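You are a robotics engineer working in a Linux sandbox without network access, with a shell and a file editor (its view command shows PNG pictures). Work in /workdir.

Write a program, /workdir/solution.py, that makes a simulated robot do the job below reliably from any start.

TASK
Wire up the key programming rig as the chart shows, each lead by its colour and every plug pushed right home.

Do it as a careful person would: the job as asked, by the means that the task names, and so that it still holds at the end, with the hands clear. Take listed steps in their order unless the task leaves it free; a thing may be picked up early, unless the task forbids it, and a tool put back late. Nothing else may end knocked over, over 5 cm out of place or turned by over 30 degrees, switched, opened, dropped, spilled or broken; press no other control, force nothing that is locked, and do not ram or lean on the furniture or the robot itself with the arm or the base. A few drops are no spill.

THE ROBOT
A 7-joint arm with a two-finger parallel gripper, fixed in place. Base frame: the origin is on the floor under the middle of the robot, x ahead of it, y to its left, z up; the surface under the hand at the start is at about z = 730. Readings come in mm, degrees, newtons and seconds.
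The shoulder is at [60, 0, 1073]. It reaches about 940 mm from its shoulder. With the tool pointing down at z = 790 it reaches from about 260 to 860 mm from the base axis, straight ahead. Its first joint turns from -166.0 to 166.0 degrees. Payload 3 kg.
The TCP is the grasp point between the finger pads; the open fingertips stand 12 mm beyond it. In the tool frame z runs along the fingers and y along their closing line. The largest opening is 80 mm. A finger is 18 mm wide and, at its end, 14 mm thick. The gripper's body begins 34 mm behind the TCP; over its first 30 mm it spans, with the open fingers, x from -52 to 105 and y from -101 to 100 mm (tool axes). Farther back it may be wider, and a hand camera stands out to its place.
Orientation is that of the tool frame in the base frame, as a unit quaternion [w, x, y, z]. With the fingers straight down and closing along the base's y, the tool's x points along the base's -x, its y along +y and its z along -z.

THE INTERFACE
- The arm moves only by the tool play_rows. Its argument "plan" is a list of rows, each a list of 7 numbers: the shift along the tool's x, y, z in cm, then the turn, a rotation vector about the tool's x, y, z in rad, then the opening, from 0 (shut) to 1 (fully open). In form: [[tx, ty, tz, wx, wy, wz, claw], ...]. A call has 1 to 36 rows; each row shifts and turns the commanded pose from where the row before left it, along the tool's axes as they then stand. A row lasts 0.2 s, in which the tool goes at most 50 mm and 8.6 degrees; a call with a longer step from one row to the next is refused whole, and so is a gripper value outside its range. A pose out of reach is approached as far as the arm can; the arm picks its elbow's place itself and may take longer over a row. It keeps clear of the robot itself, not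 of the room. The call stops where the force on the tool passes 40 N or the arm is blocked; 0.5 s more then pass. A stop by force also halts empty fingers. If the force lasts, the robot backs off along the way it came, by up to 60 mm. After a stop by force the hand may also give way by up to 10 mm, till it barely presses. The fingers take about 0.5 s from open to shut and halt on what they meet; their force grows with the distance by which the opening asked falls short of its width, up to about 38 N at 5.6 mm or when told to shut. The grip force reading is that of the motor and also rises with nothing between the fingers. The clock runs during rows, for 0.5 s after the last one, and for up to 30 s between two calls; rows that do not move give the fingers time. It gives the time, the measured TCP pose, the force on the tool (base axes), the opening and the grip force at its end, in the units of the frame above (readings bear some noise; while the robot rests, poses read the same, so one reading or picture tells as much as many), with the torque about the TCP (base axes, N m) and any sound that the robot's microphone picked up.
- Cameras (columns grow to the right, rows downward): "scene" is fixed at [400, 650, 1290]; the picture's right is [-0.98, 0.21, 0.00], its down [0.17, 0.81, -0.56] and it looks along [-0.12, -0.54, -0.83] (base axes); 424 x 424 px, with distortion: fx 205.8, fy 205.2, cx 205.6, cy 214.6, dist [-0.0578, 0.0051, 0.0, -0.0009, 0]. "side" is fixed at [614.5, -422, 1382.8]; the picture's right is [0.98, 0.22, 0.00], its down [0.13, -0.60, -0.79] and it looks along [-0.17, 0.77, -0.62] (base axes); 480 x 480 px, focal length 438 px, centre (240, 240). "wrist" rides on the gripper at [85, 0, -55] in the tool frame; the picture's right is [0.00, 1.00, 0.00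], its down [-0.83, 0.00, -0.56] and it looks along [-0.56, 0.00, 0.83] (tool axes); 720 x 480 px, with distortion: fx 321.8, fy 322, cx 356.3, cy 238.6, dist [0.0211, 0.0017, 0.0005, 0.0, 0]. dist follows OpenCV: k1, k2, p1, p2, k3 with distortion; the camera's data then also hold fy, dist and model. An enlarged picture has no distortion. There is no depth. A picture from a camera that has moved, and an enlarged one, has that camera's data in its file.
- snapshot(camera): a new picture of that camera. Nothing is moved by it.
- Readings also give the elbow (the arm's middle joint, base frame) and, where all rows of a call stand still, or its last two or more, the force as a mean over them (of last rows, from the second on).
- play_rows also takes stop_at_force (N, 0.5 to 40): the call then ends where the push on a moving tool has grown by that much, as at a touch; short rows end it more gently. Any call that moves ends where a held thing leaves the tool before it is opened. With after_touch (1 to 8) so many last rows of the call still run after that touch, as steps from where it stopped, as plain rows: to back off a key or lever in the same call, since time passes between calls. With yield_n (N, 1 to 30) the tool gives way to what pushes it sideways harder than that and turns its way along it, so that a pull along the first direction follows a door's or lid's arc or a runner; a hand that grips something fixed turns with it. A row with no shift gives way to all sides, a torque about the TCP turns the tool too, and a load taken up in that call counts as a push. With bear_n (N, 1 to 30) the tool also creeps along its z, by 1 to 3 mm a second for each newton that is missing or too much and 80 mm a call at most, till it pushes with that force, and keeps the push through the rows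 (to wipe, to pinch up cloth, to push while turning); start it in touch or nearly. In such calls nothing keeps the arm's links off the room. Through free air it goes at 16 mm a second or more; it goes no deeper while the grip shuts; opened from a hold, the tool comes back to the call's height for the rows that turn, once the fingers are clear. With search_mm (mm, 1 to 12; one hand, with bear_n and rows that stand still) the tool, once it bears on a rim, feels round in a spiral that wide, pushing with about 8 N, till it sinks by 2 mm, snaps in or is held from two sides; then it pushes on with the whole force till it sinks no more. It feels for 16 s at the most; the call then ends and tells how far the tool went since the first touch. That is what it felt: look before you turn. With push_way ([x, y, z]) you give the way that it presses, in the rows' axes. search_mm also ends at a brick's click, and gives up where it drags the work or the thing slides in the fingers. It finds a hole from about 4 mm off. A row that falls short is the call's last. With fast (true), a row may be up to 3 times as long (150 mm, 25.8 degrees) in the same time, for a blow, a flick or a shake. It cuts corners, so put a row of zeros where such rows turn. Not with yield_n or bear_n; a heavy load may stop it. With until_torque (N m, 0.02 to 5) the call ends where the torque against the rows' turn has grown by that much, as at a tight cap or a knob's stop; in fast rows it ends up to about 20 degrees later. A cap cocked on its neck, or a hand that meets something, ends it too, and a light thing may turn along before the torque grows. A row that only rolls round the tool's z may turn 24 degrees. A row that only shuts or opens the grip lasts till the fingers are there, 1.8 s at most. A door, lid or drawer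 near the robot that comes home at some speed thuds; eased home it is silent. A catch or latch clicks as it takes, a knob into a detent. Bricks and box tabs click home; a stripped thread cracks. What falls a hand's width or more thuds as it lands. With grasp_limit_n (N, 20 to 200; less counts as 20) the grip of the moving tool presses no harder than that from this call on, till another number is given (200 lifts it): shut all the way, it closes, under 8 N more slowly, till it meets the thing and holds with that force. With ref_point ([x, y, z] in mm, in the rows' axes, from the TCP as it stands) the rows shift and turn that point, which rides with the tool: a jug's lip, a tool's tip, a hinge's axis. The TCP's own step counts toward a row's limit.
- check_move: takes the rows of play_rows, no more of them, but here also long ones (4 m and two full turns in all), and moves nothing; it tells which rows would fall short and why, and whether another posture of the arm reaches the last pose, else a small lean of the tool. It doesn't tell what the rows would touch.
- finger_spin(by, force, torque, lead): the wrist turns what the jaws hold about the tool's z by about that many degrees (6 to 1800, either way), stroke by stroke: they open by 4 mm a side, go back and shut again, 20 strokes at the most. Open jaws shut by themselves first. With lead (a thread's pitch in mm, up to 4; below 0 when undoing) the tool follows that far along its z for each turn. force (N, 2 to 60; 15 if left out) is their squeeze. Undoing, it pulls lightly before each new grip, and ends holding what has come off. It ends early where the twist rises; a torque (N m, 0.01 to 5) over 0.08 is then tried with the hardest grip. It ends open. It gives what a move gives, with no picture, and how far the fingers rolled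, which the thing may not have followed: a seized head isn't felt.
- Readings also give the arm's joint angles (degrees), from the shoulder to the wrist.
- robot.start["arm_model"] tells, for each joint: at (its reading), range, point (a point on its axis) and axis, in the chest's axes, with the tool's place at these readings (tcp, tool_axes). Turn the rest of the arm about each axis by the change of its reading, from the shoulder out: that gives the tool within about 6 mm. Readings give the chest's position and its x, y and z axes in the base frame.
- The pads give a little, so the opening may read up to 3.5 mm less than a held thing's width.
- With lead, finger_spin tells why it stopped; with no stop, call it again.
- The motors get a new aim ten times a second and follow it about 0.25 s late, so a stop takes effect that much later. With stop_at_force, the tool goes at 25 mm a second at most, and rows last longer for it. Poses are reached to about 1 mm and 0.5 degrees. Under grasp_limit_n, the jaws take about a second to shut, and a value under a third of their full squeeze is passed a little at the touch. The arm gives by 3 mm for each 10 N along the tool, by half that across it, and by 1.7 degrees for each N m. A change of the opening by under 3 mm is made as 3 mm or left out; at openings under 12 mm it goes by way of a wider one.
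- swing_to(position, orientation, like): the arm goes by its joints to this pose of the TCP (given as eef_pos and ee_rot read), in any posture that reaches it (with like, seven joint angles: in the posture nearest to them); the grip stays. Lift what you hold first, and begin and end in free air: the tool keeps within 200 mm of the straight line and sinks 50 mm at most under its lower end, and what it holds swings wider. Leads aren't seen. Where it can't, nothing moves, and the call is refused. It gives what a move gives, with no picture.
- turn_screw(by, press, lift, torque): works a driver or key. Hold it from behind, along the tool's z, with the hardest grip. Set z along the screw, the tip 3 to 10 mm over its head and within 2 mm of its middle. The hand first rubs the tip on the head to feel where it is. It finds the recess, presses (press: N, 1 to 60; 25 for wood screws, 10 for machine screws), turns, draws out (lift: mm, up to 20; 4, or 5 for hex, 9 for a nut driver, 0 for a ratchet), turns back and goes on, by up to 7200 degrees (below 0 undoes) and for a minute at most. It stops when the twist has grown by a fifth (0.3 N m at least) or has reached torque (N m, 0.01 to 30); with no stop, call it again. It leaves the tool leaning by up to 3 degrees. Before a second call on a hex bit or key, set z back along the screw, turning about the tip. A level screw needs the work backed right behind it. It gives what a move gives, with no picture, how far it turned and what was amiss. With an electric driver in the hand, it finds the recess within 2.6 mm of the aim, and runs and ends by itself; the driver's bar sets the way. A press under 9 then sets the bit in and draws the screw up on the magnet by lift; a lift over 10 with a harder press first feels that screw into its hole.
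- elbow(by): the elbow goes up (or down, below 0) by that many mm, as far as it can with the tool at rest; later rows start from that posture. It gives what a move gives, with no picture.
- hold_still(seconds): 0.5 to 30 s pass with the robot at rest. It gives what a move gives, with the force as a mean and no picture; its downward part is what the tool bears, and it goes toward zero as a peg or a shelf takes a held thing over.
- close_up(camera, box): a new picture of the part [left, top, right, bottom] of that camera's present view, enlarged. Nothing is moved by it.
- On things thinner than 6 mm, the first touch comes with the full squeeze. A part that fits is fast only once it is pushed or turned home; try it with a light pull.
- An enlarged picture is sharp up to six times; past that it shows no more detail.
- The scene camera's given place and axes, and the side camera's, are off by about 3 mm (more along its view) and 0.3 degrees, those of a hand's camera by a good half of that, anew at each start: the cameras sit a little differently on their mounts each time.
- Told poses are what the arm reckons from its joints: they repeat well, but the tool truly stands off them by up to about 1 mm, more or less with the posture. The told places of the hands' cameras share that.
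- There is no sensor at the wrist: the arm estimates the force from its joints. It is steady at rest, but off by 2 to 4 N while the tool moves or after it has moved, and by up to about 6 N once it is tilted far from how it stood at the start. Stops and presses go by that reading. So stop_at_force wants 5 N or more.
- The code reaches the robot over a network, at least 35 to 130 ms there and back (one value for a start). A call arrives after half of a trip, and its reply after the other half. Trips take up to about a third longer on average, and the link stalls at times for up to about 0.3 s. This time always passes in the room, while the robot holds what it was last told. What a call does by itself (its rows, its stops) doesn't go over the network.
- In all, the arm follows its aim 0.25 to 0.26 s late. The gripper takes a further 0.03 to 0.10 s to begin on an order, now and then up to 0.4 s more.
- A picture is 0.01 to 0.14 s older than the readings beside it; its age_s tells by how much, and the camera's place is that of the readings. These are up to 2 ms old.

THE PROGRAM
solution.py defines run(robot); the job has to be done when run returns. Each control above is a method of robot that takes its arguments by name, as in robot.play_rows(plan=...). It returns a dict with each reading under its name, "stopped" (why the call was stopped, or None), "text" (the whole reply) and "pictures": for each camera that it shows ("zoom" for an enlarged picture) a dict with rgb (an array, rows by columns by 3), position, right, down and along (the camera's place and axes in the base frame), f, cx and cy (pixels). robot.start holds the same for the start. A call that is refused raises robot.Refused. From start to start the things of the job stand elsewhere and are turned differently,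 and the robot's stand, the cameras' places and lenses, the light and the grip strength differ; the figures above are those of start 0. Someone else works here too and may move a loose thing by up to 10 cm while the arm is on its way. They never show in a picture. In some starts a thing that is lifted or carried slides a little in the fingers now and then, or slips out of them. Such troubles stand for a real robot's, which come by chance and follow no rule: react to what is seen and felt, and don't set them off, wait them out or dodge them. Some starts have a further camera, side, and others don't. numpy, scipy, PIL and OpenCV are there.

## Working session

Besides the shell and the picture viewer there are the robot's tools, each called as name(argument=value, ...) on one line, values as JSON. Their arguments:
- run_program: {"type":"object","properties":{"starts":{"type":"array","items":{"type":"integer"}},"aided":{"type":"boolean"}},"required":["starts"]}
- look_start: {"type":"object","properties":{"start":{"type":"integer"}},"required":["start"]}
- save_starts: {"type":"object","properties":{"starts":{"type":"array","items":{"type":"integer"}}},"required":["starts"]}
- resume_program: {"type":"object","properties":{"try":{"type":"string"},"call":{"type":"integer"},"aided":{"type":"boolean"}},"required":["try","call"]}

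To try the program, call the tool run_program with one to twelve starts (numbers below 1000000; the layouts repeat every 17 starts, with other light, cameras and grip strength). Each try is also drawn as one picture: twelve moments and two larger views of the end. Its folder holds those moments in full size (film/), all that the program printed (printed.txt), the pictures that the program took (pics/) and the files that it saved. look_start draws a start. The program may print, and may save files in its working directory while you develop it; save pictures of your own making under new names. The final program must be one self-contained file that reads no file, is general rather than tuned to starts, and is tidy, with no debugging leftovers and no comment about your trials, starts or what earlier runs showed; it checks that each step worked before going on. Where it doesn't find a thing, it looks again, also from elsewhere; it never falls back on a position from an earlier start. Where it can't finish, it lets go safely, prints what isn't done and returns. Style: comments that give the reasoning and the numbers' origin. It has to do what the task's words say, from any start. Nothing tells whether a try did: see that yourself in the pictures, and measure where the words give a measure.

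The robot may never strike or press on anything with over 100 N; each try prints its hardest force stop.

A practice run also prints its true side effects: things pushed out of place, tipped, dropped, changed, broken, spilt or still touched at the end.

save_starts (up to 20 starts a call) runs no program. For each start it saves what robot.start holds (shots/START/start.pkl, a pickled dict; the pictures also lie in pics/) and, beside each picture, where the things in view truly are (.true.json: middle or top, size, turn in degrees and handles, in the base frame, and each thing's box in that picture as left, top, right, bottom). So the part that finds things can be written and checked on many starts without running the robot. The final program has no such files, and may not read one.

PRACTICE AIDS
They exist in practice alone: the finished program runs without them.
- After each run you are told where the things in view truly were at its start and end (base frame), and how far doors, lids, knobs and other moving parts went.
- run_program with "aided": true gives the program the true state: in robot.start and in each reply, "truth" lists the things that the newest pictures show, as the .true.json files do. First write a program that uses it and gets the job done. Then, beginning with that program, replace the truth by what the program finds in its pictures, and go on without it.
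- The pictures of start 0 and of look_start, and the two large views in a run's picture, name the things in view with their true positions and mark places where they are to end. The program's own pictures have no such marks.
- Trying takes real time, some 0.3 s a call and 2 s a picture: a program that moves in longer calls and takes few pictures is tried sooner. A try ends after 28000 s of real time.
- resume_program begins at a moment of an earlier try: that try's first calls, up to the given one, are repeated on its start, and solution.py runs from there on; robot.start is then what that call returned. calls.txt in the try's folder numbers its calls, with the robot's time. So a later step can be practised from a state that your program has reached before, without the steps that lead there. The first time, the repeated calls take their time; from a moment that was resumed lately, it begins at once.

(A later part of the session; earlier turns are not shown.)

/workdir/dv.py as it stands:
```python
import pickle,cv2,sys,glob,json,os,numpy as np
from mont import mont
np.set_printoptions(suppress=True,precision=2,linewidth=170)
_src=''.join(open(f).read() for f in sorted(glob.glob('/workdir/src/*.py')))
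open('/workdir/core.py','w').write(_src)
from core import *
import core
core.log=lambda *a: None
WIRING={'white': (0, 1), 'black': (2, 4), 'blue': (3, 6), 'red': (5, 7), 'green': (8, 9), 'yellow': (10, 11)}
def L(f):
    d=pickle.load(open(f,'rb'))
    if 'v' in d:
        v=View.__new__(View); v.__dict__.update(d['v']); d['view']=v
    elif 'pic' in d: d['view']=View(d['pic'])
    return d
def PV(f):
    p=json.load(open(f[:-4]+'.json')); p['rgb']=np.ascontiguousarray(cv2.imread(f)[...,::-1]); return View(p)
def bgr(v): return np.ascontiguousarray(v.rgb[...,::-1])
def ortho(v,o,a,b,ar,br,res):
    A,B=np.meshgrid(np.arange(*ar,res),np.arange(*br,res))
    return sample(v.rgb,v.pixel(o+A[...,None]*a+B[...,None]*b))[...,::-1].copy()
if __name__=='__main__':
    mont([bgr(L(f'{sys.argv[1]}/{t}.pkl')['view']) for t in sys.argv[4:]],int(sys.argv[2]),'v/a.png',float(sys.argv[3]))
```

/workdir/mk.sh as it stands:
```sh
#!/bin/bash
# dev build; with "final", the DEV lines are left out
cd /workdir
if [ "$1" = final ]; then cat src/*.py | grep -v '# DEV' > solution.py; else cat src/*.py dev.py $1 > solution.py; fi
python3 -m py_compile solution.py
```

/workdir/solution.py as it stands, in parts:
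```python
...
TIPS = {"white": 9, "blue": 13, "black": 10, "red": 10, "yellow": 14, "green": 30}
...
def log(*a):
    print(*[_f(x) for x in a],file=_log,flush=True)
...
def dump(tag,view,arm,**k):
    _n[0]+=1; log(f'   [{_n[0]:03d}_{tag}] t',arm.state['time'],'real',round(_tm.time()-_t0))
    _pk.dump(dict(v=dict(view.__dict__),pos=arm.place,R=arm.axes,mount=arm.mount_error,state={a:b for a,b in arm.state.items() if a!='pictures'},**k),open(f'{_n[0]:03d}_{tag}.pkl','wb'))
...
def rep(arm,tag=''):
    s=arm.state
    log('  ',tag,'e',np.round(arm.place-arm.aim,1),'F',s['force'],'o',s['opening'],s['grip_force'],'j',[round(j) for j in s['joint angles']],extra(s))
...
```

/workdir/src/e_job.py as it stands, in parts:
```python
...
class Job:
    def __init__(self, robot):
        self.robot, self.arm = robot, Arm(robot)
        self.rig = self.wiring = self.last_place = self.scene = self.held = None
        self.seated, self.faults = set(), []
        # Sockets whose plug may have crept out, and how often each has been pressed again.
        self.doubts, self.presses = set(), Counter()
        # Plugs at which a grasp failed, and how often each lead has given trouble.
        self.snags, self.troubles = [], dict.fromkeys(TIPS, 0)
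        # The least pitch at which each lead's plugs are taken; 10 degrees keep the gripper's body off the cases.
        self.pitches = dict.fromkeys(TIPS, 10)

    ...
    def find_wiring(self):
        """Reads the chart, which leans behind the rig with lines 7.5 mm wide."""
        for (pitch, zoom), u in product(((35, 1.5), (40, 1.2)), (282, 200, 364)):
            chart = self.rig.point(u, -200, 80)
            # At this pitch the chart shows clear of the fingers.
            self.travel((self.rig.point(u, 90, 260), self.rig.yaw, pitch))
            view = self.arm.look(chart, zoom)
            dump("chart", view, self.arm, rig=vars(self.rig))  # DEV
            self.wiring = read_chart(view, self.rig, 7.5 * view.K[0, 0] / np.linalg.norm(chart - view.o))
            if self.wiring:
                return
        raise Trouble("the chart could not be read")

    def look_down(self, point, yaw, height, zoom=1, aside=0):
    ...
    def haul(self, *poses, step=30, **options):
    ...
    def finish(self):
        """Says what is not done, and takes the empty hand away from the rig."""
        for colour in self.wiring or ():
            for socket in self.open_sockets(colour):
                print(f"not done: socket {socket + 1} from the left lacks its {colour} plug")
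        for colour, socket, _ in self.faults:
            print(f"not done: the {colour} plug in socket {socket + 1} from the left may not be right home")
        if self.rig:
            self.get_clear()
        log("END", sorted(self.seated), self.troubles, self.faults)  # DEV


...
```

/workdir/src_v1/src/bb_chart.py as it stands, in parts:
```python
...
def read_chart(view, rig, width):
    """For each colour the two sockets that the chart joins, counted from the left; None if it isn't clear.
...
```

```bash
cd /workdir && grep -vE "^   \[|swing|resync|seated [0-9]|free True|^held|^socket|  down" runs/039_start120/log.txt | sed -E 's/ j \[[^]]*\]//' | grep -vE "push .*F -?[0-9]\.|push .*F 1[0-9]\." | cut -c1-110 | tail -32; ./mk.sh final; python3 unused.py; awk 'length>125' solution.py; diff final_v1.py solution.py
```

```text
  back out
   haul e [0. 0. 0.] F [4.9, 3.0, 0.0] o 2.4 39.0 ["stopped in row 5: the force on the tool changed by as much
TROUBLE the way with the blue lead is blocked
   state t 711.5 seated [0, 1, 2, 3, 4, 8, 9, 10, 11]
start over blue 3
   unplugged e [-0.3  0.   0.3] F [0.8, 2.4, -1.7] o 16.1 39.3 ['heard: pop']
  push 23.02 depth 14.79 F 26.51 side [3.1 7.6]  None
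   state t 771.5 seated [0, 1, 2, 3, 4, 8, 9, 10, 11]
pick blue [193.3 161.8   7.6] -145.91 0.96 cost 1.37 twist 0.0 open 27.2 pitch 10
  push 22.99 depth 14.58 F 26.87 side [-0.9  9.3]  None
plan {'red': [594.0, 664.0]} 0 [['red', None]]
   state t 817.0 seated [0, 1, 2, 3, 4, 6, 8, 9, 10, 11]
ends red first 1 goal 350.9 landing 260.9 bend 365.0 False
pick red [652.8  94.3   7.6] -3.91 0.99 cost 2.3 twist 0.0 open 27.2 pitch 10
  push 21.62 depth 11.31 F 27.8 side [-5.7  8.5]  None
pick red [242.4 193.3   7.6] 89.09 1.0 cost 0.16 twist 0.0 open 27.2 pitch 10
  push 19.54 depth 11.57 F 23.76 side [-1.8 10.7]  None
doubts {0, 1, 2, 4}
  push 18.0 depth 9.07 F 26.51 side [2.1 7.7]  None
  push 19.2 depth 9.21 F 28.99 side [2.3 8.9]  None
  push 20.4 depth 9.21 F 31.53 side [2.6 9.6]  None
  push 18.0 depth 9.49 F 25.81 side [1.2 6.8]  None
  push 19.2 depth 9.64 F 28.99 side [1.3 8. ]  None
  push 20.4 depth 9.64 F 31.75 side [1.4 9.1]  None
  push 19.0 depth 10.14 F 26.8 side [0.4 8. ]  None
  push 20.2 depth 10.21 F 28.99 side [0.5 8.7]  None
  push 21.4 depth 10.28 F 31.68 side [0.6 9.6]  None
  push 19.0 depth 10.28 F 26.73 side [-1.8  7.7]  None
  push 20.2 depth 10.42 F 29.42 side [-1.2  8.3]  None
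  push 21.4 depth 10.49 F 32.53 side [-1.5  9.6]  None
doubts set()
END [0, 1, 2, 3, 4, 5, 6, 7, 8, 9, 10, 11] {'white': 0, 'blue': 1, 'black': 0, 'red': 0, 'yellow': 0, 'green':
search_outline {'score'}
undefined set()
6,7c6,7
< the end every plug is looked at and pressed again if it stands out. A step that goes wrong is
< followed by a fresh look at the table.
---
> the end every plug is looked at, and pressed again if it stands out or its cord was pulled on.
> A step that goes wrong is followed by a fresh look at the table.
20a21
> from scipy.stats import siegelslopes
664c665
< def search_outline(views, place, axes, shifts, axis="z", turns=(0,), body=BODY):
---
> def search_outline(views, place, axes, shifts, axis="z", turns=(0,), body=BODY, blur=2):
674c675
<         slope = [ndimage.gaussian_filter(rgb, (2, 2, 0), order=order) for order in ((0, 1, 0), (1, 0, 0))]
---
>         slope = [ndimage.gaussian_filter(rgb, (blur, blur, 0), order=order) for order in ((0, 1, 0), (1, 0, 0))]
726,727c727,728
<     # A plug with a round tip may sit on its side.
<     score, shift, _ = search_outline([view], home, axes, steps, "x", range(-45, 91, 45))
---
>     # A plug with a round tip may sit on its side. Black shows against its own shadow only by a thin light rim.
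>     score, shift, _ = search_outline([view], home, axes, steps, "x", range(-45, 91, 45), blur=1.5)
846c847
<     """A plug that the hand holds: its middle in the tool frame, and the tool's pitch that holds it level."""
---
>     """A plug that the hand holds: its middle in the tool frame, and the tool's pitch that holds it level.
848,849c849,853
<     def __init__(self, colour, offset, pitch, opening):
<         self.colour, self.offset, self.pitch, self.opening = colour, offset, pitch, opening
---
>     `source` is where it lay on the table, with the hand's yaw there.
>     """
> 
>     def __init__(self, colour, offset, pitch, opening, source=None):
>         self.colour, self.offset, self.pitch, self.opening, self.source = colour, offset, pitch, opening, source
862a867,868
>         # Sockets whose plug may have crept out, and how often each has been pressed again.
>         self.doubts, self.presses = set(), Counter()
875a882
>             self.note_strain()
950a958,962
>     def seated_end(self, colour):
>         """The socket that a half wired lead is plugged into; None for any other lead."""
>         ends = self.seated & set(self.wiring[colour])
>         return ends.pop() if len(ends) == 1 else None
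> 
1060c1072
<         self.held = Held(colour, offset, pose[2], arm.state["opening"])
---
>         self.held = Held(colour, offset, pose[2], arm.state["opening"], (plug.middle, pose[1]))
1062a1075,1087
>     def pick_seated(self, colour, socket, out=0):
>         """Takes hold of a plug that stands `out` in its socket."""
>         arm, rig = self.arm, self.rig
>         middle = rig.point(SOCKETS[socket], HOME + out, SOCKET_HEIGHT)
>         held = Held(colour, np.array([-3.0, 0, 9.5]), self.pitch_for(middle + 10 * UP, rig.yaw), 16.2)
>         self.travel(held.pose(middle + 95 * UP, rig.yaw))
>         if not self.take(held.pose(middle, rig.yaw), 27):
>             raise Trouble(f"the fingers did not get to the {colour} plug in socket {socket + 1}")
>         if arm.state["opening"] < 13:
>             self.seated.remove(socket)
>             raise Trouble(f"the {colour} plug has come out of socket {socket + 1}")
>         self.held = Held(colour, held.offset, held.pitch, arm.state["opening"])
> 
1096a1122,1124
>         half_wired = self.seated_end(colour) is not None
>         if plug is None and half_wired:
>             return self.start_over(colour)
1110c1138,1140
<             options.append((cost, point, *grasp))
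---
>             # Taken farther from the loose plug, the cord would go taut against the seated one.
>             if not half_wired or np.linalg.norm((point - target)[:2]) < 45:
>                 options.append((cost, point, *grasp))
1111a1142,1143
>         if cost > 25 and half_wired:
>             return self.start_over(colour)
1119c1151
<         self.held = Held(colour, (start - arm.place) @ arm.axes, pose[2], arm.state["opening"])
---
>         self.held = Held(colour, (start - arm.place) @ arm.axes, pose[2], arm.state["opening"], (start, pose[1]))
1130a1163,1167
>     def note_strain(self):
>         """After a stop by force: plugs give way to as little as 5 N, so those of the leads nearby are in doubt."""
>         colours = self.wired_near(self.rig.local(self.arm.place)[0], 80) + ([self.held.colour] if self.held else [])
>         self.doubts |= self.seated & {socket for colour in colours for socket in self.wiring[colour]}
> 
1132a1170,1171
>         if self.arm.state["stopped"]:
>             self.note_strain()
1187c1226
<         arm, rig = self.arm, self.rig
---
>         arm, rig, held = self.arm, self.rig, self.held
1189,1190c1228,1231
<             if self.held and self.holds():
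<                 self.lay_down(self.scene.free_spot(self.held.colour, arm.place, self.last_place), rig.yaw)
---
>             if held and self.holds():
>                 # A cord that has pulled on its seated plug is sure to be slack only where it lay before.
>                 back = held.source if self.seated_end(held.colour) in self.doubts else None
>                 self.lay_down(*back or (self.scene.free_spot(held.colour, arm.place, self.last_place), rig.yaw))
1204a1246
>             self.note_strain()
1281a1324
>                 self.doubts.discard(socket)
1301a1345,1364
>     def in_the_way(self, colour):
>         """The stretches along the rig that other leads, seated plugs, the boxes and the end of the arm's reach take up."""
>         spans = [self.scene.span(name, self.loose_plugs(name)) for name in TIPS if name != colour and self.loose_plugs(name)]
>         return spans + [(SOCKETS[k] - 8, SOCKETS[k] + 8) for k in self.seated] + [(-200, BOXES), (self.last_place + 30, 900)]
> 
>     def choose_landing(self, colour, goals, ends=(0, 1)):
>         """By which of its `ends` (0 is the left one) to lift a lead, and where along the rig to let the other down.
> 
>         A plug that is let down lies at least 62 mm from the first, with its tip turned away from it.
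>         The cord swings out 65 mm to the other side, and would twist the plug if it met the boxes there.
>         """
>         things, options = self.in_the_way(colour), []
>         for first, offset in product(ends, (62, 75, 90, 105, 120)):
>             side = 1 - 2 * first
>             landing = goals[first] + side * offset
>             stretch = sorted((landing - side * 30, landing + side * (22 + 0.8 * TIPS[colour])))
>             twists = 100 * (goals[first] - side * 65 < BOXES)
>             options.append((sum(overlap(stretch, span, 8) for span in things) + twists + offset / 20, first, landing))
>         return min(options)[1:]
> 
1303c1366
<         """Which of a lead's plugs goes first (0 is the left one), and where to let the other down.
---
>         """Which of a lead's plugs goes first, and where to let the other down.
1309,1311d1371
<         things = [self.scene.span(name, self.loose_plugs(name)) for name in TIPS
<                   if name != colour and self.loose_plugs(name)]
<         things += [(SOCKETS[k] - 8, SOCKETS[k] + 8) for k in self.seated] + [(-200, BOXES), (self.last_place + 30, 900)]
1316,1326c1376,1377
<         if short and (abs(end - start) < 30 or not any(overlap(sorted((start, end)), span, 10) for span in things)):
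<             return first, None
<         # A plug that is let down lies at least 62 mm from the first, with its tip turned away from it.
<         # The cord swings out 65 mm to the other side, and would twist the plug if it met the boxes there.
<         options = []
<         for (first, side), offset in product(((0, 1), (1, -1)), (62, 75, 90, 105, 120)):
<             landing = goals[first] + side * offset
<             stretch = sorted((landing - side * 30, landing + side * (22 + 0.8 * TIPS[colour])))
<             twists = 100 * (goals[first] - side * 65 < BOXES)
<             options.append((sum(overlap(stretch, span, 8) for span in things) + twists + offset / 20, first, landing))
<         return min(options)[1:]
---
>         clear = abs(end - start) < 30 or not any(overlap(sorted((start, end)), span, 10) for span in self.in_the_way(colour))
>         return (first, None) if short and clear else self.choose_landing(colour, goals)
1332,1333c1383,1388
<         # The cord bends counterclockwise from the left plug. If it doesn't, the plugs lie crossed and would make a loop.
<         if self.scene.turning(plugs[0]) < -120 and self.scene.turning(plugs[1]) > 120:
---
>         # Followed all the way, a cord bends by half a turn from the left plug and by as much the other way from the
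>         # right one. If the bends are reversed, the plugs lie crossed; close together, they may do so unseen.
>         bend = self.scene.turning(plugs[0]) - self.scene.turning(plugs[1])
>         crossed = bend < -170
>         tangled = crossed or (bend < 300 and bool(plugs[0].near(plugs[1:], 45)))
>         if crossed:
1337c1392,1393
<         first, landing = self.choose_ends(colour, plugs, goals)
---
>         # Dragged along the table, a tangled lead would curl round the wired ones; lifted, it hangs straight.
>         first, landing = self.choose_landing(colour, goals) if tangled else self.choose_ends(colour, plugs, goals)
1345a1402,1414
>     def start_over(self, colour):
>         """Frees a half wired lead that is caught: unplugs it, lifts it clear by that end, and plugs it in again."""
>         rig, socket = self.rig, self.seated_end(colour)
>         others = [plug.middle for plug in self.loose_plugs(colour)] or [rig.point(SOCKETS[socket], 110, 0)]
>         self.pick_seated(colour, socket)
>         place, yaw, pitch = self.arm.pose
>         self.seated.remove(socket)
>         self.haul((place - (TIPS[colour] + 25) * rig.into, yaw, pitch), step=3)
>         pair = self.wiring[colour]
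>         _, landing = self.choose_landing(colour, SOCKETS[list(pair)], [pair.index(socket)])
>         self.carry(rig.point(SOCKETS[socket], 72, SOCKET_HEIGHT), others[0], landing)
>         self.plug_in(socket)
> 
1361c1430,1432
<         if len(plugs) < len(sockets):
---
>         if self.seated_end(colour) in self.doubts:
>             self.start_over(colour)
>         elif len(plugs) < len(sockets):
1372,1373c1443,1444
<         """Looks at every seated plug, since a cord may have pulled on it. Returns those that stand out."""
<         rig, faults = self.rig, []
---
>         """Looks at every seated plug, since a cord may have pulled on it. Returns those that stand out or are in doubt."""
>         rig, plugs = self.rig, []
1381,1384c1452,1459
<                     out = fit_seated(view, rig, socket, colour)
<                     if out is None or out > 1.8:
<                         faults.append((colour, socket, out))
<         return faults
---
>                     plugs.append((colour, socket, fit_seated(view, rig, socket, colour)))
>         # The rig's fit errs by up to 1.5 mm, but evenly along its length, so a plug is also held against the others' line.
>         outs = {socket: out for _, socket, out in plugs if out is not None}
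>         if len(outs) > 4:
>             line = siegelslopes(list(outs.values()), SOCKETS[list(outs)])
>             self.doubts |= {socket for socket, out in outs.items()
>                             if out > line[0] * SOCKETS[socket] + line[1] + 1 and not self.presses[socket]}
>         return [(colour, socket, out) for colour, socket, out in plugs if out is None or out > 1.8 or socket in self.doubts]
1387,1399c1462,1466
<         """Grips a plug that stands `out` in its socket (None: doubtful) and pushes it home."""
<         arm, rig = self.arm, self.rig
<         middle = rig.point(SOCKETS[socket], HOME + (out or 0), SOCKET_HEIGHT)
<         pitch = self.pitch_for(middle + 10 * UP, rig.yaw)
<         held = Held(colour, np.array([-3.0, 0, 9.5]), pitch, 16.2)
<         self.travel(held.pose(middle + 95 * UP, rig.yaw))
<         if not self.take(held.pose(middle, rig.yaw), 27):
<             raise Trouble(f"the fingers did not get to the {colour} plug in socket {socket + 1}")
<         if arm.state["opening"] < 13:
<             self.seated.remove(socket)
<             raise Trouble(f"the {colour} plug has come out of socket {socket + 1}")
<         held.opening, self.held, start = arm.state["opening"], held, arm.place
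<         length = TIPS[colour]
---
>         """Pushes home a plug that stands `out` in its socket (None: not known)."""
>         arm, rig, length = self.arm, self.rig, TIPS[colour]
>         self.presses[socket] += 1
>         self.pick_seated(colour, socket, out or 0)
>         start, pitch = arm.place, self.held.pitch
1401a1469
>         self.doubts.discard(socket)
1418c1486
<                 faults = [fault for fault in self.faults if self.troubles[fault[0]] < PATIENCE]
---
>                 faults = [(colour, socket, out) for colour, socket, out in self.faults if self.presses[socket] < 3]
1421,1423c1489,1491
<                 blamed = [faults[0][0]]
<                 self.troubles[blamed[0]] += PATIENCE / 4
<                 self.press_again(*faults[0])
---
>                 for colour, socket, out in faults:
>                     blamed = [colour]
>                     self.press_again(colour, socket, out)
1437c1505
<             print(f"not done: the {colour} plug in socket {socket + 1} from the left does not look right home")
---
>             print(f"not done: the {colour} plug in socket {socket + 1} from the left may not be right home")
```

```bash
cd /workdir && tail -8 src/bb_chart.py && python3 - <<'E'
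def sub(f,a,b):
    s=open(f).read(); assert s.count(a)==1,(f,a,s.count(a)); open(f,'w').write(s.replace(a,b))
E='src/e_job.py'
sub(E,'''        self.rig = self.wiring = self.last_place = self.scene = self.held = None
        self.seated, self.faults = set(), []
''','''        self.rig = self.last_place = self.scene = self.held = None
        self.wiring, self.seated, self.faults = {}, set(), []
''')
sub(E,'''            self.wiring = read_chart(view, self.rig, 7.5 * view.K[0, 0] / np.linalg.norm(chart - view.o))
            if self.wiring:
                return
''','''            wiring = read_chart(view, self.rig, 7.5 * view.K[0, 0] / np.linalg.norm(chart - view.o))
            if wiring:
                self.wiring = wiring
                return
''')
sub(E,"for colour in self.wiring or ():","for colour in self.wiring:")
sub(E,'''        self.seated.remove(socket)
        self.haul((place - (TIPS[colour] + 25) * rig.into, yaw, pitch), step=3)
''','''        # Should the fingers slip off, the plug may still be partly in.
        self.doubts.add(socket)
        self.haul((place - (TIPS[colour] + 25) * rig.into, yaw, pitch), step=3)
        self.seated.remove(socket)
''')
E
./mk.sh final; python3 unused.py; grep -c "DEV\|log(\|dump(\|rep(" solution.py; md5sum solution.py; cp solution.py final_v2.py
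```

```text
                even = np.diff(places).max() < 2.2 * np.diff(places).min()
                if counted and even and sorted(twelve) == sorted(2 * list(INKS)):
                    votes[tuple(twelve)] += 1
    ranked = votes.most_common(2) + [((), 0)] * 2
    log("chart", [(" ".join(n[:3] for n in k), v) for k, v in ranked[:2]])  # DEV
    if ranked[0][1] < 10 + 4 * ranked[1][1]:
        return None
    return {colour: tuple(k for k, name in enumerate(ranked[0][0]) if name == colour) for colour in INKS}
search_outline {'score'}
undefined set()
3
800b167c79f564968549fd2c50a1e11e  solution.py
```

run_program(starts=[137,139,123,124,125,126,127,128,129,130,131,132])

```text
start 137: the program ran to its end; ended at 702 s after 446 calls; force stops 0; side effects: none; picture: runs/040_start137/film.png
truly, at the start (base frame, mm): green lead middle [261.0, 394.0, 734.0]; green plug middle [331.0, 472.0, 737.0], turned -56.0 degrees; green plug middle [360.0, 429.0, 737.0], turned -56.0 degrees; black lead middle [321.0, 298.0, 734.0]; black plug middle [374.0, 376.0, 737.0], turned -50.0 degrees; black plug middle [407.0, 337.0, 737.0], turned -50.0 degrees; white lead middle [387.0, 207.0, 734.0]; white plug middle [437.0, 287.0, 737.0], turned -48.0 degrees; white plug middle [472.0, 248.0, 737.0], turned -48.0 degrees; yellow lead middle [515.0, 212.0, 734.0]; yellow plug middle [529.0, 297.0, 737.0], turned -76.0 degrees; yellow plug middle [541.0, 246.0, 737.0], turned -76.0 degrees; blue lead middle [528.0, 158.0, 734.0]; blue plug middle [604.0, 219.0, 738.0], turned -66.0 degrees; blue plug middle [625.0, 171.0, 737.0], turned -66.0 degrees; red lead middle [625.0, -39.0, 734.0]
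truly, at the end (base frame, mm): green lead middle [612.0, 159.0, 752.0]; green plug middle [660.0, 249.0, 772.0], turned -45.0 degrees; green plug middle [702.0, 208.0, 772.0], turned -45.0 degrees; black lead middle [427.0, 344.0, 755.0]; black plug middle [454.0, 441.0, 772.0], turned -45.0 degrees; black plug middle [524.0, 371.0, 772.0], turned -45.0 degrees; white lead middle [338.0, 434.0, 752.0]; white plug middle [375.0, 520.0, 772.0], turned -45.0 degrees; white plug middle [424.0, 470.0, 772.0], turned -45.0 degrees; yellow lead middle [748.0, 78.0, 753.0]; yellow plug middle [726.0, 172.0, 772.0], turned -45.0 degrees; yellow plug middle [776.0, 122.0, 772.0], turned -45.0 degrees; blue lead middle [481.0, 298.0, 759.0]; blue plug middle [595.0, 303.0, 772.0], turned 135.0 degrees; blue plug middle [485.0, 412.0, 772.0], turned 135.0 degrees; red lead middle [527.0, 246.0, 754.0]

start 139: the program ran to its end; ended at 728 s after 460 calls; force stops 0; side effects: none; picture: runs/040_start139/film.png
truly, at the start (base frame, mm): green lead middle [375.0, 411.0, 736.0]; green plug middle [402.0, 511.0, 737.0], turned -30.0 degrees; green plug middle [448.0, 488.0, 738.0], turned -29.0 degrees; black lead middle [401.0, 377.0, 734.0]; black plug middle [482.0, 437.0, 737.0], turned -63.0 degrees; black plug middle [488.0, 384.0, 737.0], turned -66.0 degrees; white lead middle [491.0, 249.0, 734.0]; white plug middle [545.0, 326.0, 737.0], turned -51.0 degrees; white plug middle [578.0, 286.0, 737.0], turned -51.0 degrees; yellow lead middle [590.0, 157.0, 734.0]; yellow plug middle [613.0, 251.0, 737.0], turned -29.0 degrees; yellow plug middle [658.0, 226.0, 737.0], turned -29.0 degrees; blue lead middle [697.0, 100.0, 734.0]; blue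 plug middle [710.0, 196.0, 737.0], turned -23.0 degrees; blue plug middle [758.0, 176.0, 737.0], turned -23.0 degrees; red lead middle [783.0, -2.0, 734.0]
truly, at the end (base frame, mm): green lead middle [718.0, 195.0, 752.0]; green plug middle [766.0, 285.0, 772.0], turned -45.0 degrees; green plug middle [808.0, 243.0, 772.0], turned -45.0 degrees; black lead middle [534.0, 380.0, 753.0]; black plug middle [560.0, 476.0, 772.0], turned -45.0 degrees; black plug middle [630.0, 406.0, 772.0], turned -45.0 degrees; white lead middle [444.0, 469.0, 752.0]; white plug middle [481.0, 555.0, 772.0], turned -45.0 degrees; white plug middle [530.0, 505.0, 772.0], turned -44.0 degrees; yellow lead middle [789.0, 123.0, 754.0]; yellow plug middle [832.0, 208.0, 772.0], turned -45.0 degrees; yellow plug middle [882.0, 157.0, 772.0], turned 126.0 degrees; blue lead middle [586.0, 334.0, 756.0]; blue plug middle [591.0, 447.0, 772.0], turned -45.0 degrees; blue plug middle [701.0, 338.0, 772.0], turned -45.0 degrees; red lead middle [633.0, 281.0, 753.0]
the white plug had to be pulled into the open

start 123: the program ran to its end; ended at 750 s after 487 calls; force stops 0; side effects: none; picture: runs/040_start123/film.png
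truly, at the start (base frame, mm): green lead middle [284.0, 321.0, 735.0]; green plug middle [322.0, 419.0, 737.0], turned -36.0 degrees; green plug middle [364.0, 388.0, 738.0], turned -35.0 degrees; black lead middle [357.0, 304.0, 734.0]; black plug middle [433.0, 361.0, 737.0], turned -69.0 degrees; black plug middle [452.0, 313.0, 737.0], turned -69.0 degrees; white lead middle [434.0, 208.0, 734.0]; white plug middle [497.0, 278.0, 737.0], turned -58.0 degrees; white plug middle [525.0, 234.0, 737.0], turned -58.0 degrees; yellow lead middle [500.0, 144.0, 734.0]; yellow plug middle [579.0, 201.0, 737.0], turned -69.0 degrees; yellow plug middle [597.0, 152.0, 738.0], turned -70.0 degrees; blue lead middle [593.0, 135.0, 734.0]; blue plug middle [668.0, 195.0, 737.0], turned -66.0 degrees; blue plug middle [689.0, 148.0, 737.0], turned -66.0 degrees; red lead middle [645.0, 29.0, 734.0]
truly, at the end (base frame, mm): green lead middle [647.0, 124.0, 752.0]; green plug middle [695.0, 214.0, 772.0], turned -45.0 degrees; green plug middle [737.0, 172.0, 772.0], turned -45.0 degrees; black lead middle [462.0, 309.0, 754.0]; black plug middle [489.0, 405.0, 772.0], turned -45.0 degrees; black plug middle [559.0, 336.0, 772.0], turned -45.0 degrees; white lead middle [374.0, 398.0, 752.0]; white plug middle [410.0, 484.0, 772.0], turned -45.0 degrees; white plug middle [460.0, 435.0, 772.0], turned -45.0 degrees; yellow lead middle [723.0, 48.0, 752.0]; yellow plug middle [761.0, 137.0, 772.0], turned -45.0 degrees; yellow plug middle [811.0, 87.0, 772.0], turned -45.0 degrees; blue lead middle [516.0, 263.0, 757.0]; blue plug middle [521.0, 377.0, 772.0], turned -45.0 degrees; blue plug middle [630.0, 267.0, 772.0], turned -45.0 degrees; red lead middle [562.0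, 209.0, 754.0]
the white lead slipped out of the fingers

start 124: the program ran to its end; ended at 707 s after 441 calls; force stops 0; side effects: none; picture: runs/040_start124/film.png
truly, at the start (base frame, mm): green lead middle [313.0, 496.0, 733.0]; green plug middle [397.0, 561.0, 737.0], turned -69.0 degrees; green plug middle [415.0, 512.0, 737.0], turned -69.0 degrees; black lead middle [433.0, 355.0, 734.0]; black plug middle [434.0, 450.0, 737.0], turned -17.0 degrees; black plug middle [484.0, 435.0, 737.0], turned -17.0 degrees; white lead middle [502.0, 307.0, 734.0]; white plug middle [553.0, 386.0, 737.0], turned -49.0 degrees; white plug middle [588.0, 346.0, 737.0], turned -49.0 degrees; yellow lead middle [543.0, 217.0, 734.0]; yellow plug middle [593.0, 300.0, 737.0], turned -46.0 degrees; yellow plug middle [630.0, 263.0, 737.0], turned -48.0 degrees; blue lead middle [568.0, 142.0, 734.0]; blue plug middle [652.0, 189.0, 737.0], turned -78.0 degrees; blue plug middle [664.0, 138.0, 737.0], turned -76.0 degrees; red lead middle [700.0, 103.0, 734.0]
truly, at the end (base frame, mm): green lead middle [679.0, 234.0, 754.0]; green plug middle [731.0, 320.0, 772.0], turned -45.0 degrees; green plug middle [772.0, 278.0, 772.0], turned -20.0 degrees; black lead middle [499.0, 415.0, 753.0]; black plug middle [525.0, 511.0, 772.0], turned -45.0 degrees; black plug middle [594.0, 442.0, 772.0], turned -45.0 degrees; white lead middle [409.0, 504.0, 752.0]; white plug middle [445.0, 591.0, 772.0], turned -45.0 degrees; white plug middle [495.0, 541.0, 772.0], turned -45.0 degrees; yellow lead middle [758.0, 154.0, 752.0]; yellow plug middle [796.0, 243.0, 772.0], turned -45.0 degrees; yellow plug middle [847.0, 193.0, 772.0], turned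 -45.0 degrees; blue lead middle [551.0, 370.0, 756.0]; blue plug middle [556.0, 483.0, 772.0], turned -45.0 degrees; blue plug middle [665.0, 373.0, 772.0], turned -45.0 degrees; red lead middle [597.0, 316.0, 753.0]

start 125: the program ran to its end; ended at 686 s after 449 calls; force stops 0; side effects: none; picture: runs/040_start125/film.png
truly, at the start (base frame, mm): green lead middle [343.0, 376.0, 734.0]; green plug middle [422.0, 445.0, 737.0], turned -63.0 degrees; green plug middle [445.0, 399.0, 737.0], turned -63.0 degrees; black lead middle [453.0, 234.0, 734.0]; black plug middle [442.0, 330.0, 737.0], turned -10.0 degrees; black plug middle [508.0, 314.0, 738.0], turned -19.0 degrees; white lead middle [482.0, 228.0, 735.0]; white plug middle [562.0, 279.0, 737.0], turned -74.0 degrees; white plug middle [577.0, 228.0, 737.0], turned -74.0 degrees; yellow lead middle [578.0, 142.0, 734.0]; yellow plug middle [637.0, 219.0, 737.0], turned -53.0 degrees; yellow plug middle [669.0, 177.0, 737.0], turned -53.0 degrees; blue lead middle [683.0, 70.0, 734.0]; blue plug middle [723.0, 158.0, 737.0], turned -40.0 degrees; blue plug middle [763.0, 125.0, 737.0], turned -40.0 degrees; red lead middle [720.0, -7.0, 734.0]
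truly, at the end (base frame, mm): green lead middle [718.0, 125.0, 752.0]; green plug middle [766.0, 214.0, 772.0], turned -45.0 degrees; green plug middle [808.0, 172.0, 772.0], turned -45.0 degrees; black lead middle [533.0, 309.0, 754.0]; black plug middle [560.0, 405.0, 772.0], turned -45.0 degrees; black plug middle [630.0, 336.0, 772.0], turned -45.0 degrees; white lead middle [444.0, 399.0, 752.0]; white plug middle [481.0, 485.0, 772.0], turned -45.0 degrees; white plug middle [530.0, 435.0, 772.0], turned -45.0 degrees; yellow lead middle [793.0, 49.0, 752.0]; yellow plug middle [832.0, 137.0, 772.0], turned -45.0 degrees; yellow plug middle [882.0, 87.0, 772.0], turned -45.0 degrees; blue lead middle [586.0, 263.0, 756.0]; blue plug middle [591.0, 377.0, 772.0], turned -44.0 degrees; blue plug middle [701.0, 267.0, 772.0], turned -45.0 degrees; red lead middle [633.0, 210.0, 752.0]

start 126: the program ran to its end; ended at 690 s after 438 calls; force stops 0; side effects: none; picture: runs/040_start126/film.png
truly, at the start (base frame, mm): green lead middle [144.0, 424.0, 734.0]; green plug middle [196.0, 515.0, 737.0], turned -44.0 degrees; green plug middle [234.0, 479.0, 737.0], turned -44.0 degrees; black lead middle [228.0, 320.0, 734.0]; black plug middle [264.0, 408.0, 737.0], turned -38.0 degrees; black plug middle [305.0, 376.0, 737.0], turned -38.0 degrees; white lead middle [333.0, 292.0, 734.0]; white plug middle [383.0, 377.0, 737.0], turned -54.0 degrees; white plug middle [414.0, 335.0, 737.0], turned -54.0 degrees; yellow lead middle [274.0, 216.0, 734.0]; yellow plug middle [338.0, 289.0, 738.0], turned -57.0 degrees; yellow plug middle [366.0, 246.0, 737.0], turned -56.0 degrees; blue lead middle [519.0, 133.0, 734.0]; blue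 plug middle [509.0, 229.0, 737.0], turned -10.0 degrees; blue plug middle [561.0, 220.0, 737.0], turned -9.0 degrees; red lead middle [544.0, 66.0, 735.0]
truly, at the end (base frame, mm): green lead middle [506.0, 195.0, 752.0]; green plug middle [554.0, 285.0, 772.0], turned -45.0 degrees; green plug middle [596.0, 243.0, 772.0], turned -45.0 degrees; black lead middle [321.0, 379.0, 756.0]; black plug middle [348.0, 476.0, 772.0], turned -45.0 degrees; black plug middle [418.0, 406.0, 772.0], turned -45.0 degrees; white lead middle [240.0, 461.0, 753.0]; white plug middle [268.0, 555.0, 772.0], turned -45.0 degrees; white plug middle [318.0, 506.0, 772.0], turned -45.0 degrees; yellow lead middle [581.0, 119.0, 752.0]; yellow plug middle [620.0, 208.0, 772.0], turned -45.0 degrees; yellow plug middle [670.0, 157.0, 772.0], turned -45.0 degrees; blue lead middle [374.0, 334.0, 759.0]; blue plug middle [379.0, 448.0, 772.0], turned -45.0 degrees; blue plug middle [488.0, 338.0, 772.0], turned -45.0 degrees; red lead middle [420.0, 280.0, 755.0]

start 127: the program ran to its end; ended at 755 s after 458 calls; force stops 0; side effects: none; picture: runs/040_start127/film.png
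truly, at the start (base frame, mm): green lead middle [220.0, 426.0, 734.0]; green plug middle [262.0, 522.0, 737.0], turned -38.0 degrees; green plug middle [303.0, 490.0, 737.0], turned -38.0 degrees; black lead middle [353.0, 343.0, 734.0]; black plug middle [376.0, 435.0, 737.0], turned -30.0 degrees; black plug middle [421.0, 409.0, 737.0], turned -30.0 degrees; white lead middle [400.0, 263.0, 734.0]; white plug middle [449.0, 344.0, 737.0], turned -47.0 degrees; white plug middle [484.0, 306.0, 737.0], turned -47.0 degrees; yellow lead middle [455.0, 133.0, 734.0]; yellow plug middle [455.0, 230.0, 737.0], turned -15.0 degrees; yellow plug middle [505.0, 217.0, 737.0], turned -17.0 degrees; blue lead middle [539.0, 148.0, 734.0]; blue plug middle [607.0, 217.0, 737.0], turned -60.0 degrees; blue plug middle [633.0, 172.0, 737.0], turned -60.0 degrees; red lead middle [589.0, 54.0, 734.0]
truly, at the end (base frame, mm): green lead middle [577.0, 195.0, 752.0]; green plug middle [625.0, 285.0, 772.0], turned -45.0 degrees; green plug middle [666.0, 243.0, 772.0], turned -45.0 degrees; black lead middle [392.0, 379.0, 756.0]; black plug middle [419.0, 476.0, 772.0], turned -45.0 degrees; black plug middle [488.0, 406.0, 772.0], turned -45.0 degrees; white lead middle [303.0, 469.0, 751.0]; white plug middle [339.0, 555.0, 772.0], turned -45.0 degrees; white plug middle [389.0, 505.0, 772.0], turned -45.0 degrees; yellow lead middle [652.0, 119.0, 752.0]; yellow plug middle [690.0, 208.0, 772.0], turned -45.0 degrees; yellow plug middle [741.0, 157.0, 772.0], turned -45.0 degrees; blue lead middle [444.0, 333.0, 758.0]; blue plug middle [450.0, 447.0, 772.0], turned -45.0 degrees; blue plug middle [559.0, 338.0, 771.0], turned -45.0 degrees; red lead middle [491.0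, 280.0, 754.0]
the red plug had to be pulled into the open

start 128: the program ran to its end; ended at 676 s after 440 calls; force stops 0; side effects: none; picture: runs/040_start128/film.png
truly, at the start (base frame, mm): green lead middle [224.0, 469.0, 734.0]; green plug middle [282.0, 556.0, 737.0], turned -48.0 degrees; green plug middle [317.0, 517.0, 737.0], turned -48.0 degrees; black lead middle [346.0, 400.0, 733.0]; black plug middle [360.0, 482.0, 737.0], turned -9.0 degrees; black plug middle [412.0, 474.0, 737.0], turned -9.0 degrees; white lead middle [346.0, 328.0, 734.0]; white plug middle [414.0, 394.0, 737.0], turned -62.0 degrees; white plug middle [438.0, 348.0, 737.0], turned -62.0 degrees; yellow lead middle [463.0, 239.0, 734.0]; yellow plug middle [502.0, 329.0, 737.0], turned -39.0 degrees; yellow plug middle [543.0, 296.0, 737.0], turned -39.0 degrees; blue lead middle [534.0, 205.0, 734.0]; blue plug middle [594.0, 281.0, 737.0], turned -54.0 degrees; blue plug middle [625.0, 239.0, 737.0], turned -54.0 degrees; red lead middle [601.0, 131.0, 734.0]
truly, at the end (base frame, mm): green lead middle [577.0, 266.0, 752.0]; green plug middle [625.0, 355.0, 772.0], turned -45.0 degrees; green plug middle [666.0, 314.0, 772.0], turned -45.0 degrees; black lead middle [382.0, 465.0, 755.0]; black plug middle [419.0, 547.0, 772.0], turned -45.0 degrees; black plug middle [488.0, 477.0, 772.0], turned -45.0 degrees; white lead middle [303.0, 540.0, 752.0]; white plug middle [339.0, 626.0, 772.0], turned -45.0 degrees; white plug middle [389.0, 576.0, 772.0], turned -45.0 degrees; yellow lead middle [652.0, 190.0, 752.0]; yellow plug middle [690.0, 278.0, 772.0], turned -45.0 degrees; yellow plug middle [741.0, 228.0, 772.0], turned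 -45.0 degrees; blue lead middle [444.0, 405.0, 758.0]; blue plug middle [450.0, 518.0, 772.0], turned -45.0 degrees; blue plug middle [559.0, 409.0, 772.0], turned -45.0 degrees; red lead middle [491.0, 351.0, 755.0]

start 129: the program ran to its end; ended at 710 s after 435 calls; force stops 0; side effects: none; picture: runs/040_start129/film.png
truly, at the start (base frame, mm): green lead middle [210.0, 378.0, 734.0]; green plug middle [233.0, 480.0, 737.0], turned -28.0 degrees; green plug middle [280.0, 456.0, 737.0], turned -25.0 degrees; black lead middle [241.0, 298.0, 734.0]; black plug middle [299.0, 378.0, 737.0], turned -49.0 degrees; black plug middle [326.0, 330.0, 737.0], turned -50.0 degrees; white lead middle [334.0, 203.0, 734.0]; white plug middle [383.0, 284.0, 737.0], turned -48.0 degrees; white plug middle [418.0, 246.0, 737.0], turned -47.0 degrees; yellow lead middle [430.0, 174.0, 734.0]; yellow plug middle [487.0, 253.0, 737.0], turned -51.0 degrees; yellow plug middle [520.0, 213.0, 737.0], turned -51.0 degrees; blue lead middle [475.0, 9.0, 734.0]; blue plug middle [479.0, 105.0, 737.0], turned -17.0 degrees; blue plug middle [529.0, 90.0, 737.0], turned -17.0 degrees; red lead middle [569.0, 19.0, 734.0]
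truly, at the end (base frame, mm): green lead middle [541.0, 160.0, 752.0]; green plug middle [589.0, 249.0, 772.0], turned -45.0 degrees; green plug middle [631.0, 208.0, 772.0], turned -45.0 degrees; black lead middle [356.0, 344.0, 754.0]; black plug middle [383.0, 441.0, 772.0], turned -45.0 degrees; black plug middle [453.0, 371.0, 772.0], turned -45.0 degrees; white lead middle [267.0, 434.0, 752.0]; white plug middle [304.0, 520.0, 772.0], turned -45.0 degrees; white plug middle [353.0, 470.0, 772.0], turned -45.0 degrees; yellow lead middle [616.0, 84.0, 751.0]; yellow plug middle [655.0, 172.0, 772.0], turned -45.0 degrees; yellow plug middle [705.0, 122.0, 771.0], turned -45.0 degrees; blue lead middle [409.0, 298.0, 757.0]; blue plug middle [414.0, 412.0, 772.0], turned -45.0 degrees; blue plug middle [524.0, 303.0, 772.0], turned -45.0 degrees; red lead middle [456.0, 245.0, 754.0]

start 130: the program ran to its end; ended at 671 s after 408 calls; force stops 0; side effects: none; picture: runs/040_start130/film.png
truly, at the start (base frame, mm): green lead middle [317.0, 457.0, 734.0]; green plug middle [351.0, 556.0, 737.0], turned -33.0 degrees; green plug middle [394.0, 528.0, 737.0], turned -33.0 degrees; black lead middle [353.0, 336.0, 734.0]; black plug middle [361.0, 430.0, 737.0], turned -21.0 degrees; black plug middle [410.0, 411.0, 737.0], turned -21.0 degrees; white lead middle [427.0, 286.0, 734.0]; white plug middle [471.0, 370.0, 737.0], turned -44.0 degrees; white plug middle [508.0, 334.0, 737.0], turned -44.0 degrees; yellow lead middle [504.0, 246.0, 734.0]; yellow plug middle [564.0, 323.0, 737.0], turned -53.0 degrees; yellow plug middle [595.0, 281.0, 737.0], turned -53.0 degrees; blue lead middle [461.0, 146.0, 733.0]; blue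 plug middle [505.0, 232.0, 737.0], turned -42.0 degrees; blue plug middle [544.0, 197.0, 737.0], turned -42.0 degrees; red lead middle [664.0, 63.0, 734.0]
truly, at the end (base frame, mm): green lead middle [612.0, 230.0, 752.0]; green plug middle [660.0, 320.0, 772.0], turned -45.0 degrees; green plug middle [702.0, 278.0, 772.0], turned -45.0 degrees; black lead middle [428.0, 415.0, 753.0]; black plug middle [454.0, 511.0, 772.0], turned -45.0 degrees; black plug middle [524.0, 442.0, 772.0], turned -45.0 degrees; white lead middle [338.0, 504.0, 751.0]; white plug middle [375.0, 591.0, 772.0], turned -45.0 degrees; white plug middle [424.0, 541.0, 771.0], turned -45.0 degrees; yellow lead middle [688.0, 154.0, 752.0]; yellow plug middle [726.0, 243.0, 772.0], turned -45.0 degrees; yellow plug middle [776.0, 193.0, 772.0], turned -45.0 degrees; blue lead middle [480.0, 370.0, 756.0]; blue plug middle [485.0, 483.0, 772.0], turned -45.0 degrees; blue plug middle [595.0, 373.0, 772.0], turned -45.0 degrees; red lead middle [527.0, 316.0, 754.0]

start 131: the program ran to its end; ended at 674 s after 441 calls; force stops 0; side effects: none; picture: runs/040_start131/film.png
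truly, at the start (base frame, mm): green lead middle [238.0, 324.0, 734.0]; green plug middle [319.0, 390.0, 737.0], turned -65.0 degrees; green plug middle [341.0, 343.0, 737.0], turned -65.0 degrees; black lead middle [397.0, 238.0, 734.0]; black plug middle [409.0, 332.0, 737.0], turned -23.0 degrees; black plug middle [457.0, 311.0, 737.0], turned -23.0 degrees; white lead middle [417.0, 141.0, 734.0]; white plug middle [443.0, 231.0, 737.0], turned -32.0 degrees; white plug middle [487.0, 204.0, 737.0], turned -32.0 degrees; yellow lead middle [491.0, 82.0, 734.0]; yellow plug middle [533.0, 170.0, 737.0], turned -41.0 degrees; yellow plug middle [572.0, 136.0, 737.0], turned -41.0 degrees; blue lead middle [569.0, 32.0, 734.0]; blue plug middle [622.0, 112.0, 737.0], turned -49.0 degrees; blue plug middle [656.0, 73.0, 737.0], turned -49.0 degrees; red lead middle [643.0, -30.0, 734.0]
truly, at the end (base frame, mm): green lead middle [612.0, 89.0, 752.0]; green plug middle [660.0, 179.0, 772.0], turned -45.0 degrees; green plug middle [702.0, 137.0, 772.0], turned -45.0 degrees; black lead middle [427.0, 273.0, 755.0]; black plug middle [454.0, 370.0, 772.0], turned -45.0 degrees; black plug middle [524.0, 300.0, 772.0], turned -45.0 degrees; white lead middle [338.0, 363.0, 752.0]; white plug middle [375.0, 449.0, 772.0], turned -45.0 degrees; white plug middle [424.0, 400.0, 772.0], turned -45.0 degrees; yellow lead middle [687.0, 13.0, 752.0]; yellow plug middle [726.0, 101.0, 772.0], turned -45.0 degrees; yellow plug middle [776.0, 51.0, 772.0], turned -45.0 degrees; blue lead middle [480.0, 228.0, 757.0]; blue plug middle [485.0, 341.0, 772.0], turned -45.0 degrees; blue plug middle [595.0, 232.0, 772.0], turned -45.0 degrees; red lead middle [527.0, 174.0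, 754.0]

start 132: the program ran to its end; ended at 727 s after 438 calls; force stops 0; side effects: none; picture: runs/040_start132/film.png
truly, at the start (base frame, mm): green lead middle [288.0, 317.0, 734.0]; green plug middle [348.0, 403.0, 737.0], turned -49.0 degrees; green plug middle [382.0, 364.0, 737.0], turned -49.0 degrees; black lead middle [423.0, 282.0, 734.0]; black plug middle [451.0, 372.0, 737.0], turned -34.0 degrees; black plug middle [495.0, 343.0, 737.0], turned -34.0 degrees; white lead middle [478.0, 206.0, 734.0]; white plug middle [528.0, 286.0, 737.0], turned -48.0 degrees; white plug middle [563.0, 247.0, 737.0], turned -48.0 degrees; yellow lead middle [424.0, 120.0, 734.0]; yellow plug middle [475.0, 203.0, 737.0], turned -47.0 degrees; yellow plug middle [511.0, 165.0, 737.0], turned -47.0 degrees; blue lead middle [527.0, 98.0, 734.0]; blue plug middle [579.0, 179.0, 737.0], turned -48.0 degrees; blue plug middle [614.0, 141.0, 737.0], turned -48.0 degrees; red lead middle [628.0, 11.0, 734.0]
truly, at the end (base frame, mm): green lead middle [647.0, 124.0, 752.0]; green plug middle [695.0, 214.0, 772.0], turned -45.0 degrees; green plug middle [737.0, 172.0, 772.0], turned -45.0 degrees; black lead middle [463.0, 309.0, 752.0]; black plug middle [489.0, 405.0, 772.0], turned -45.0 degrees; black plug middle [559.0, 336.0, 772.0], turned -45.0 degrees; white lead middle [373.0, 398.0, 752.0]; white plug middle [410.0, 484.0, 772.0], turned -45.0 degrees; white plug middle [459.0, 435.0, 772.0], turned -45.0 degrees; yellow lead middle [723.0, 48.0, 752.0]; yellow plug middle [761.0, 137.0, 772.0], turned -45.0 degrees; yellow plug middle [811.0, 86.0, 772.0], turned -45.0 degrees; blue lead middle [515.0, 265.0, 758.0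]; blue plug middle [520.0, 377.0, 772.0], turned -45.0 degrees; blue plug middle [630.0, 267.0, 772.0], turned -45.0 degrees; red lead middle [561.0, 209.0, 759.0]
the blue plug sits too far askew in the fingers
```

```bash
cd /workdir; grep -n "DEV\|log(\|dump(\|rep(" solution.py | cut -c1-110; cat t58.py; python3 t58.py 'runs/040*'
```

```text
434:    light = cv2.blur(np.log(rgb + 10), (1, 3))
484:    r, g, b = np.moveaxis(np.log((rgb.astype(np.float32) + 10) / (table + 10).astype(np.float32)), -1, 0)
575:        light = sample(np.log(view.rgb[..., 1].astype(np.float32) + 10), pixels)
from dv import *
rows=[]
for r in sorted(glob.glob(sys.argv[1])):
    fs=sorted(glob.glob(r+'/pics/*zoom*.png'))[-6:]
    ims=[cv2.resize(cv2.imread(f)[60:420],None,fx=.37,fy=.37,interpolation=cv2.INTER_AREA) for f in fs[::-1]]
    im=np.hstack(ims); cv2.putText(im,r[9:],(3,14),0,.5,(255,0,255),2); rows.append(im)
cv2.imwrite('v/a.png',np.vstack(rows))
```

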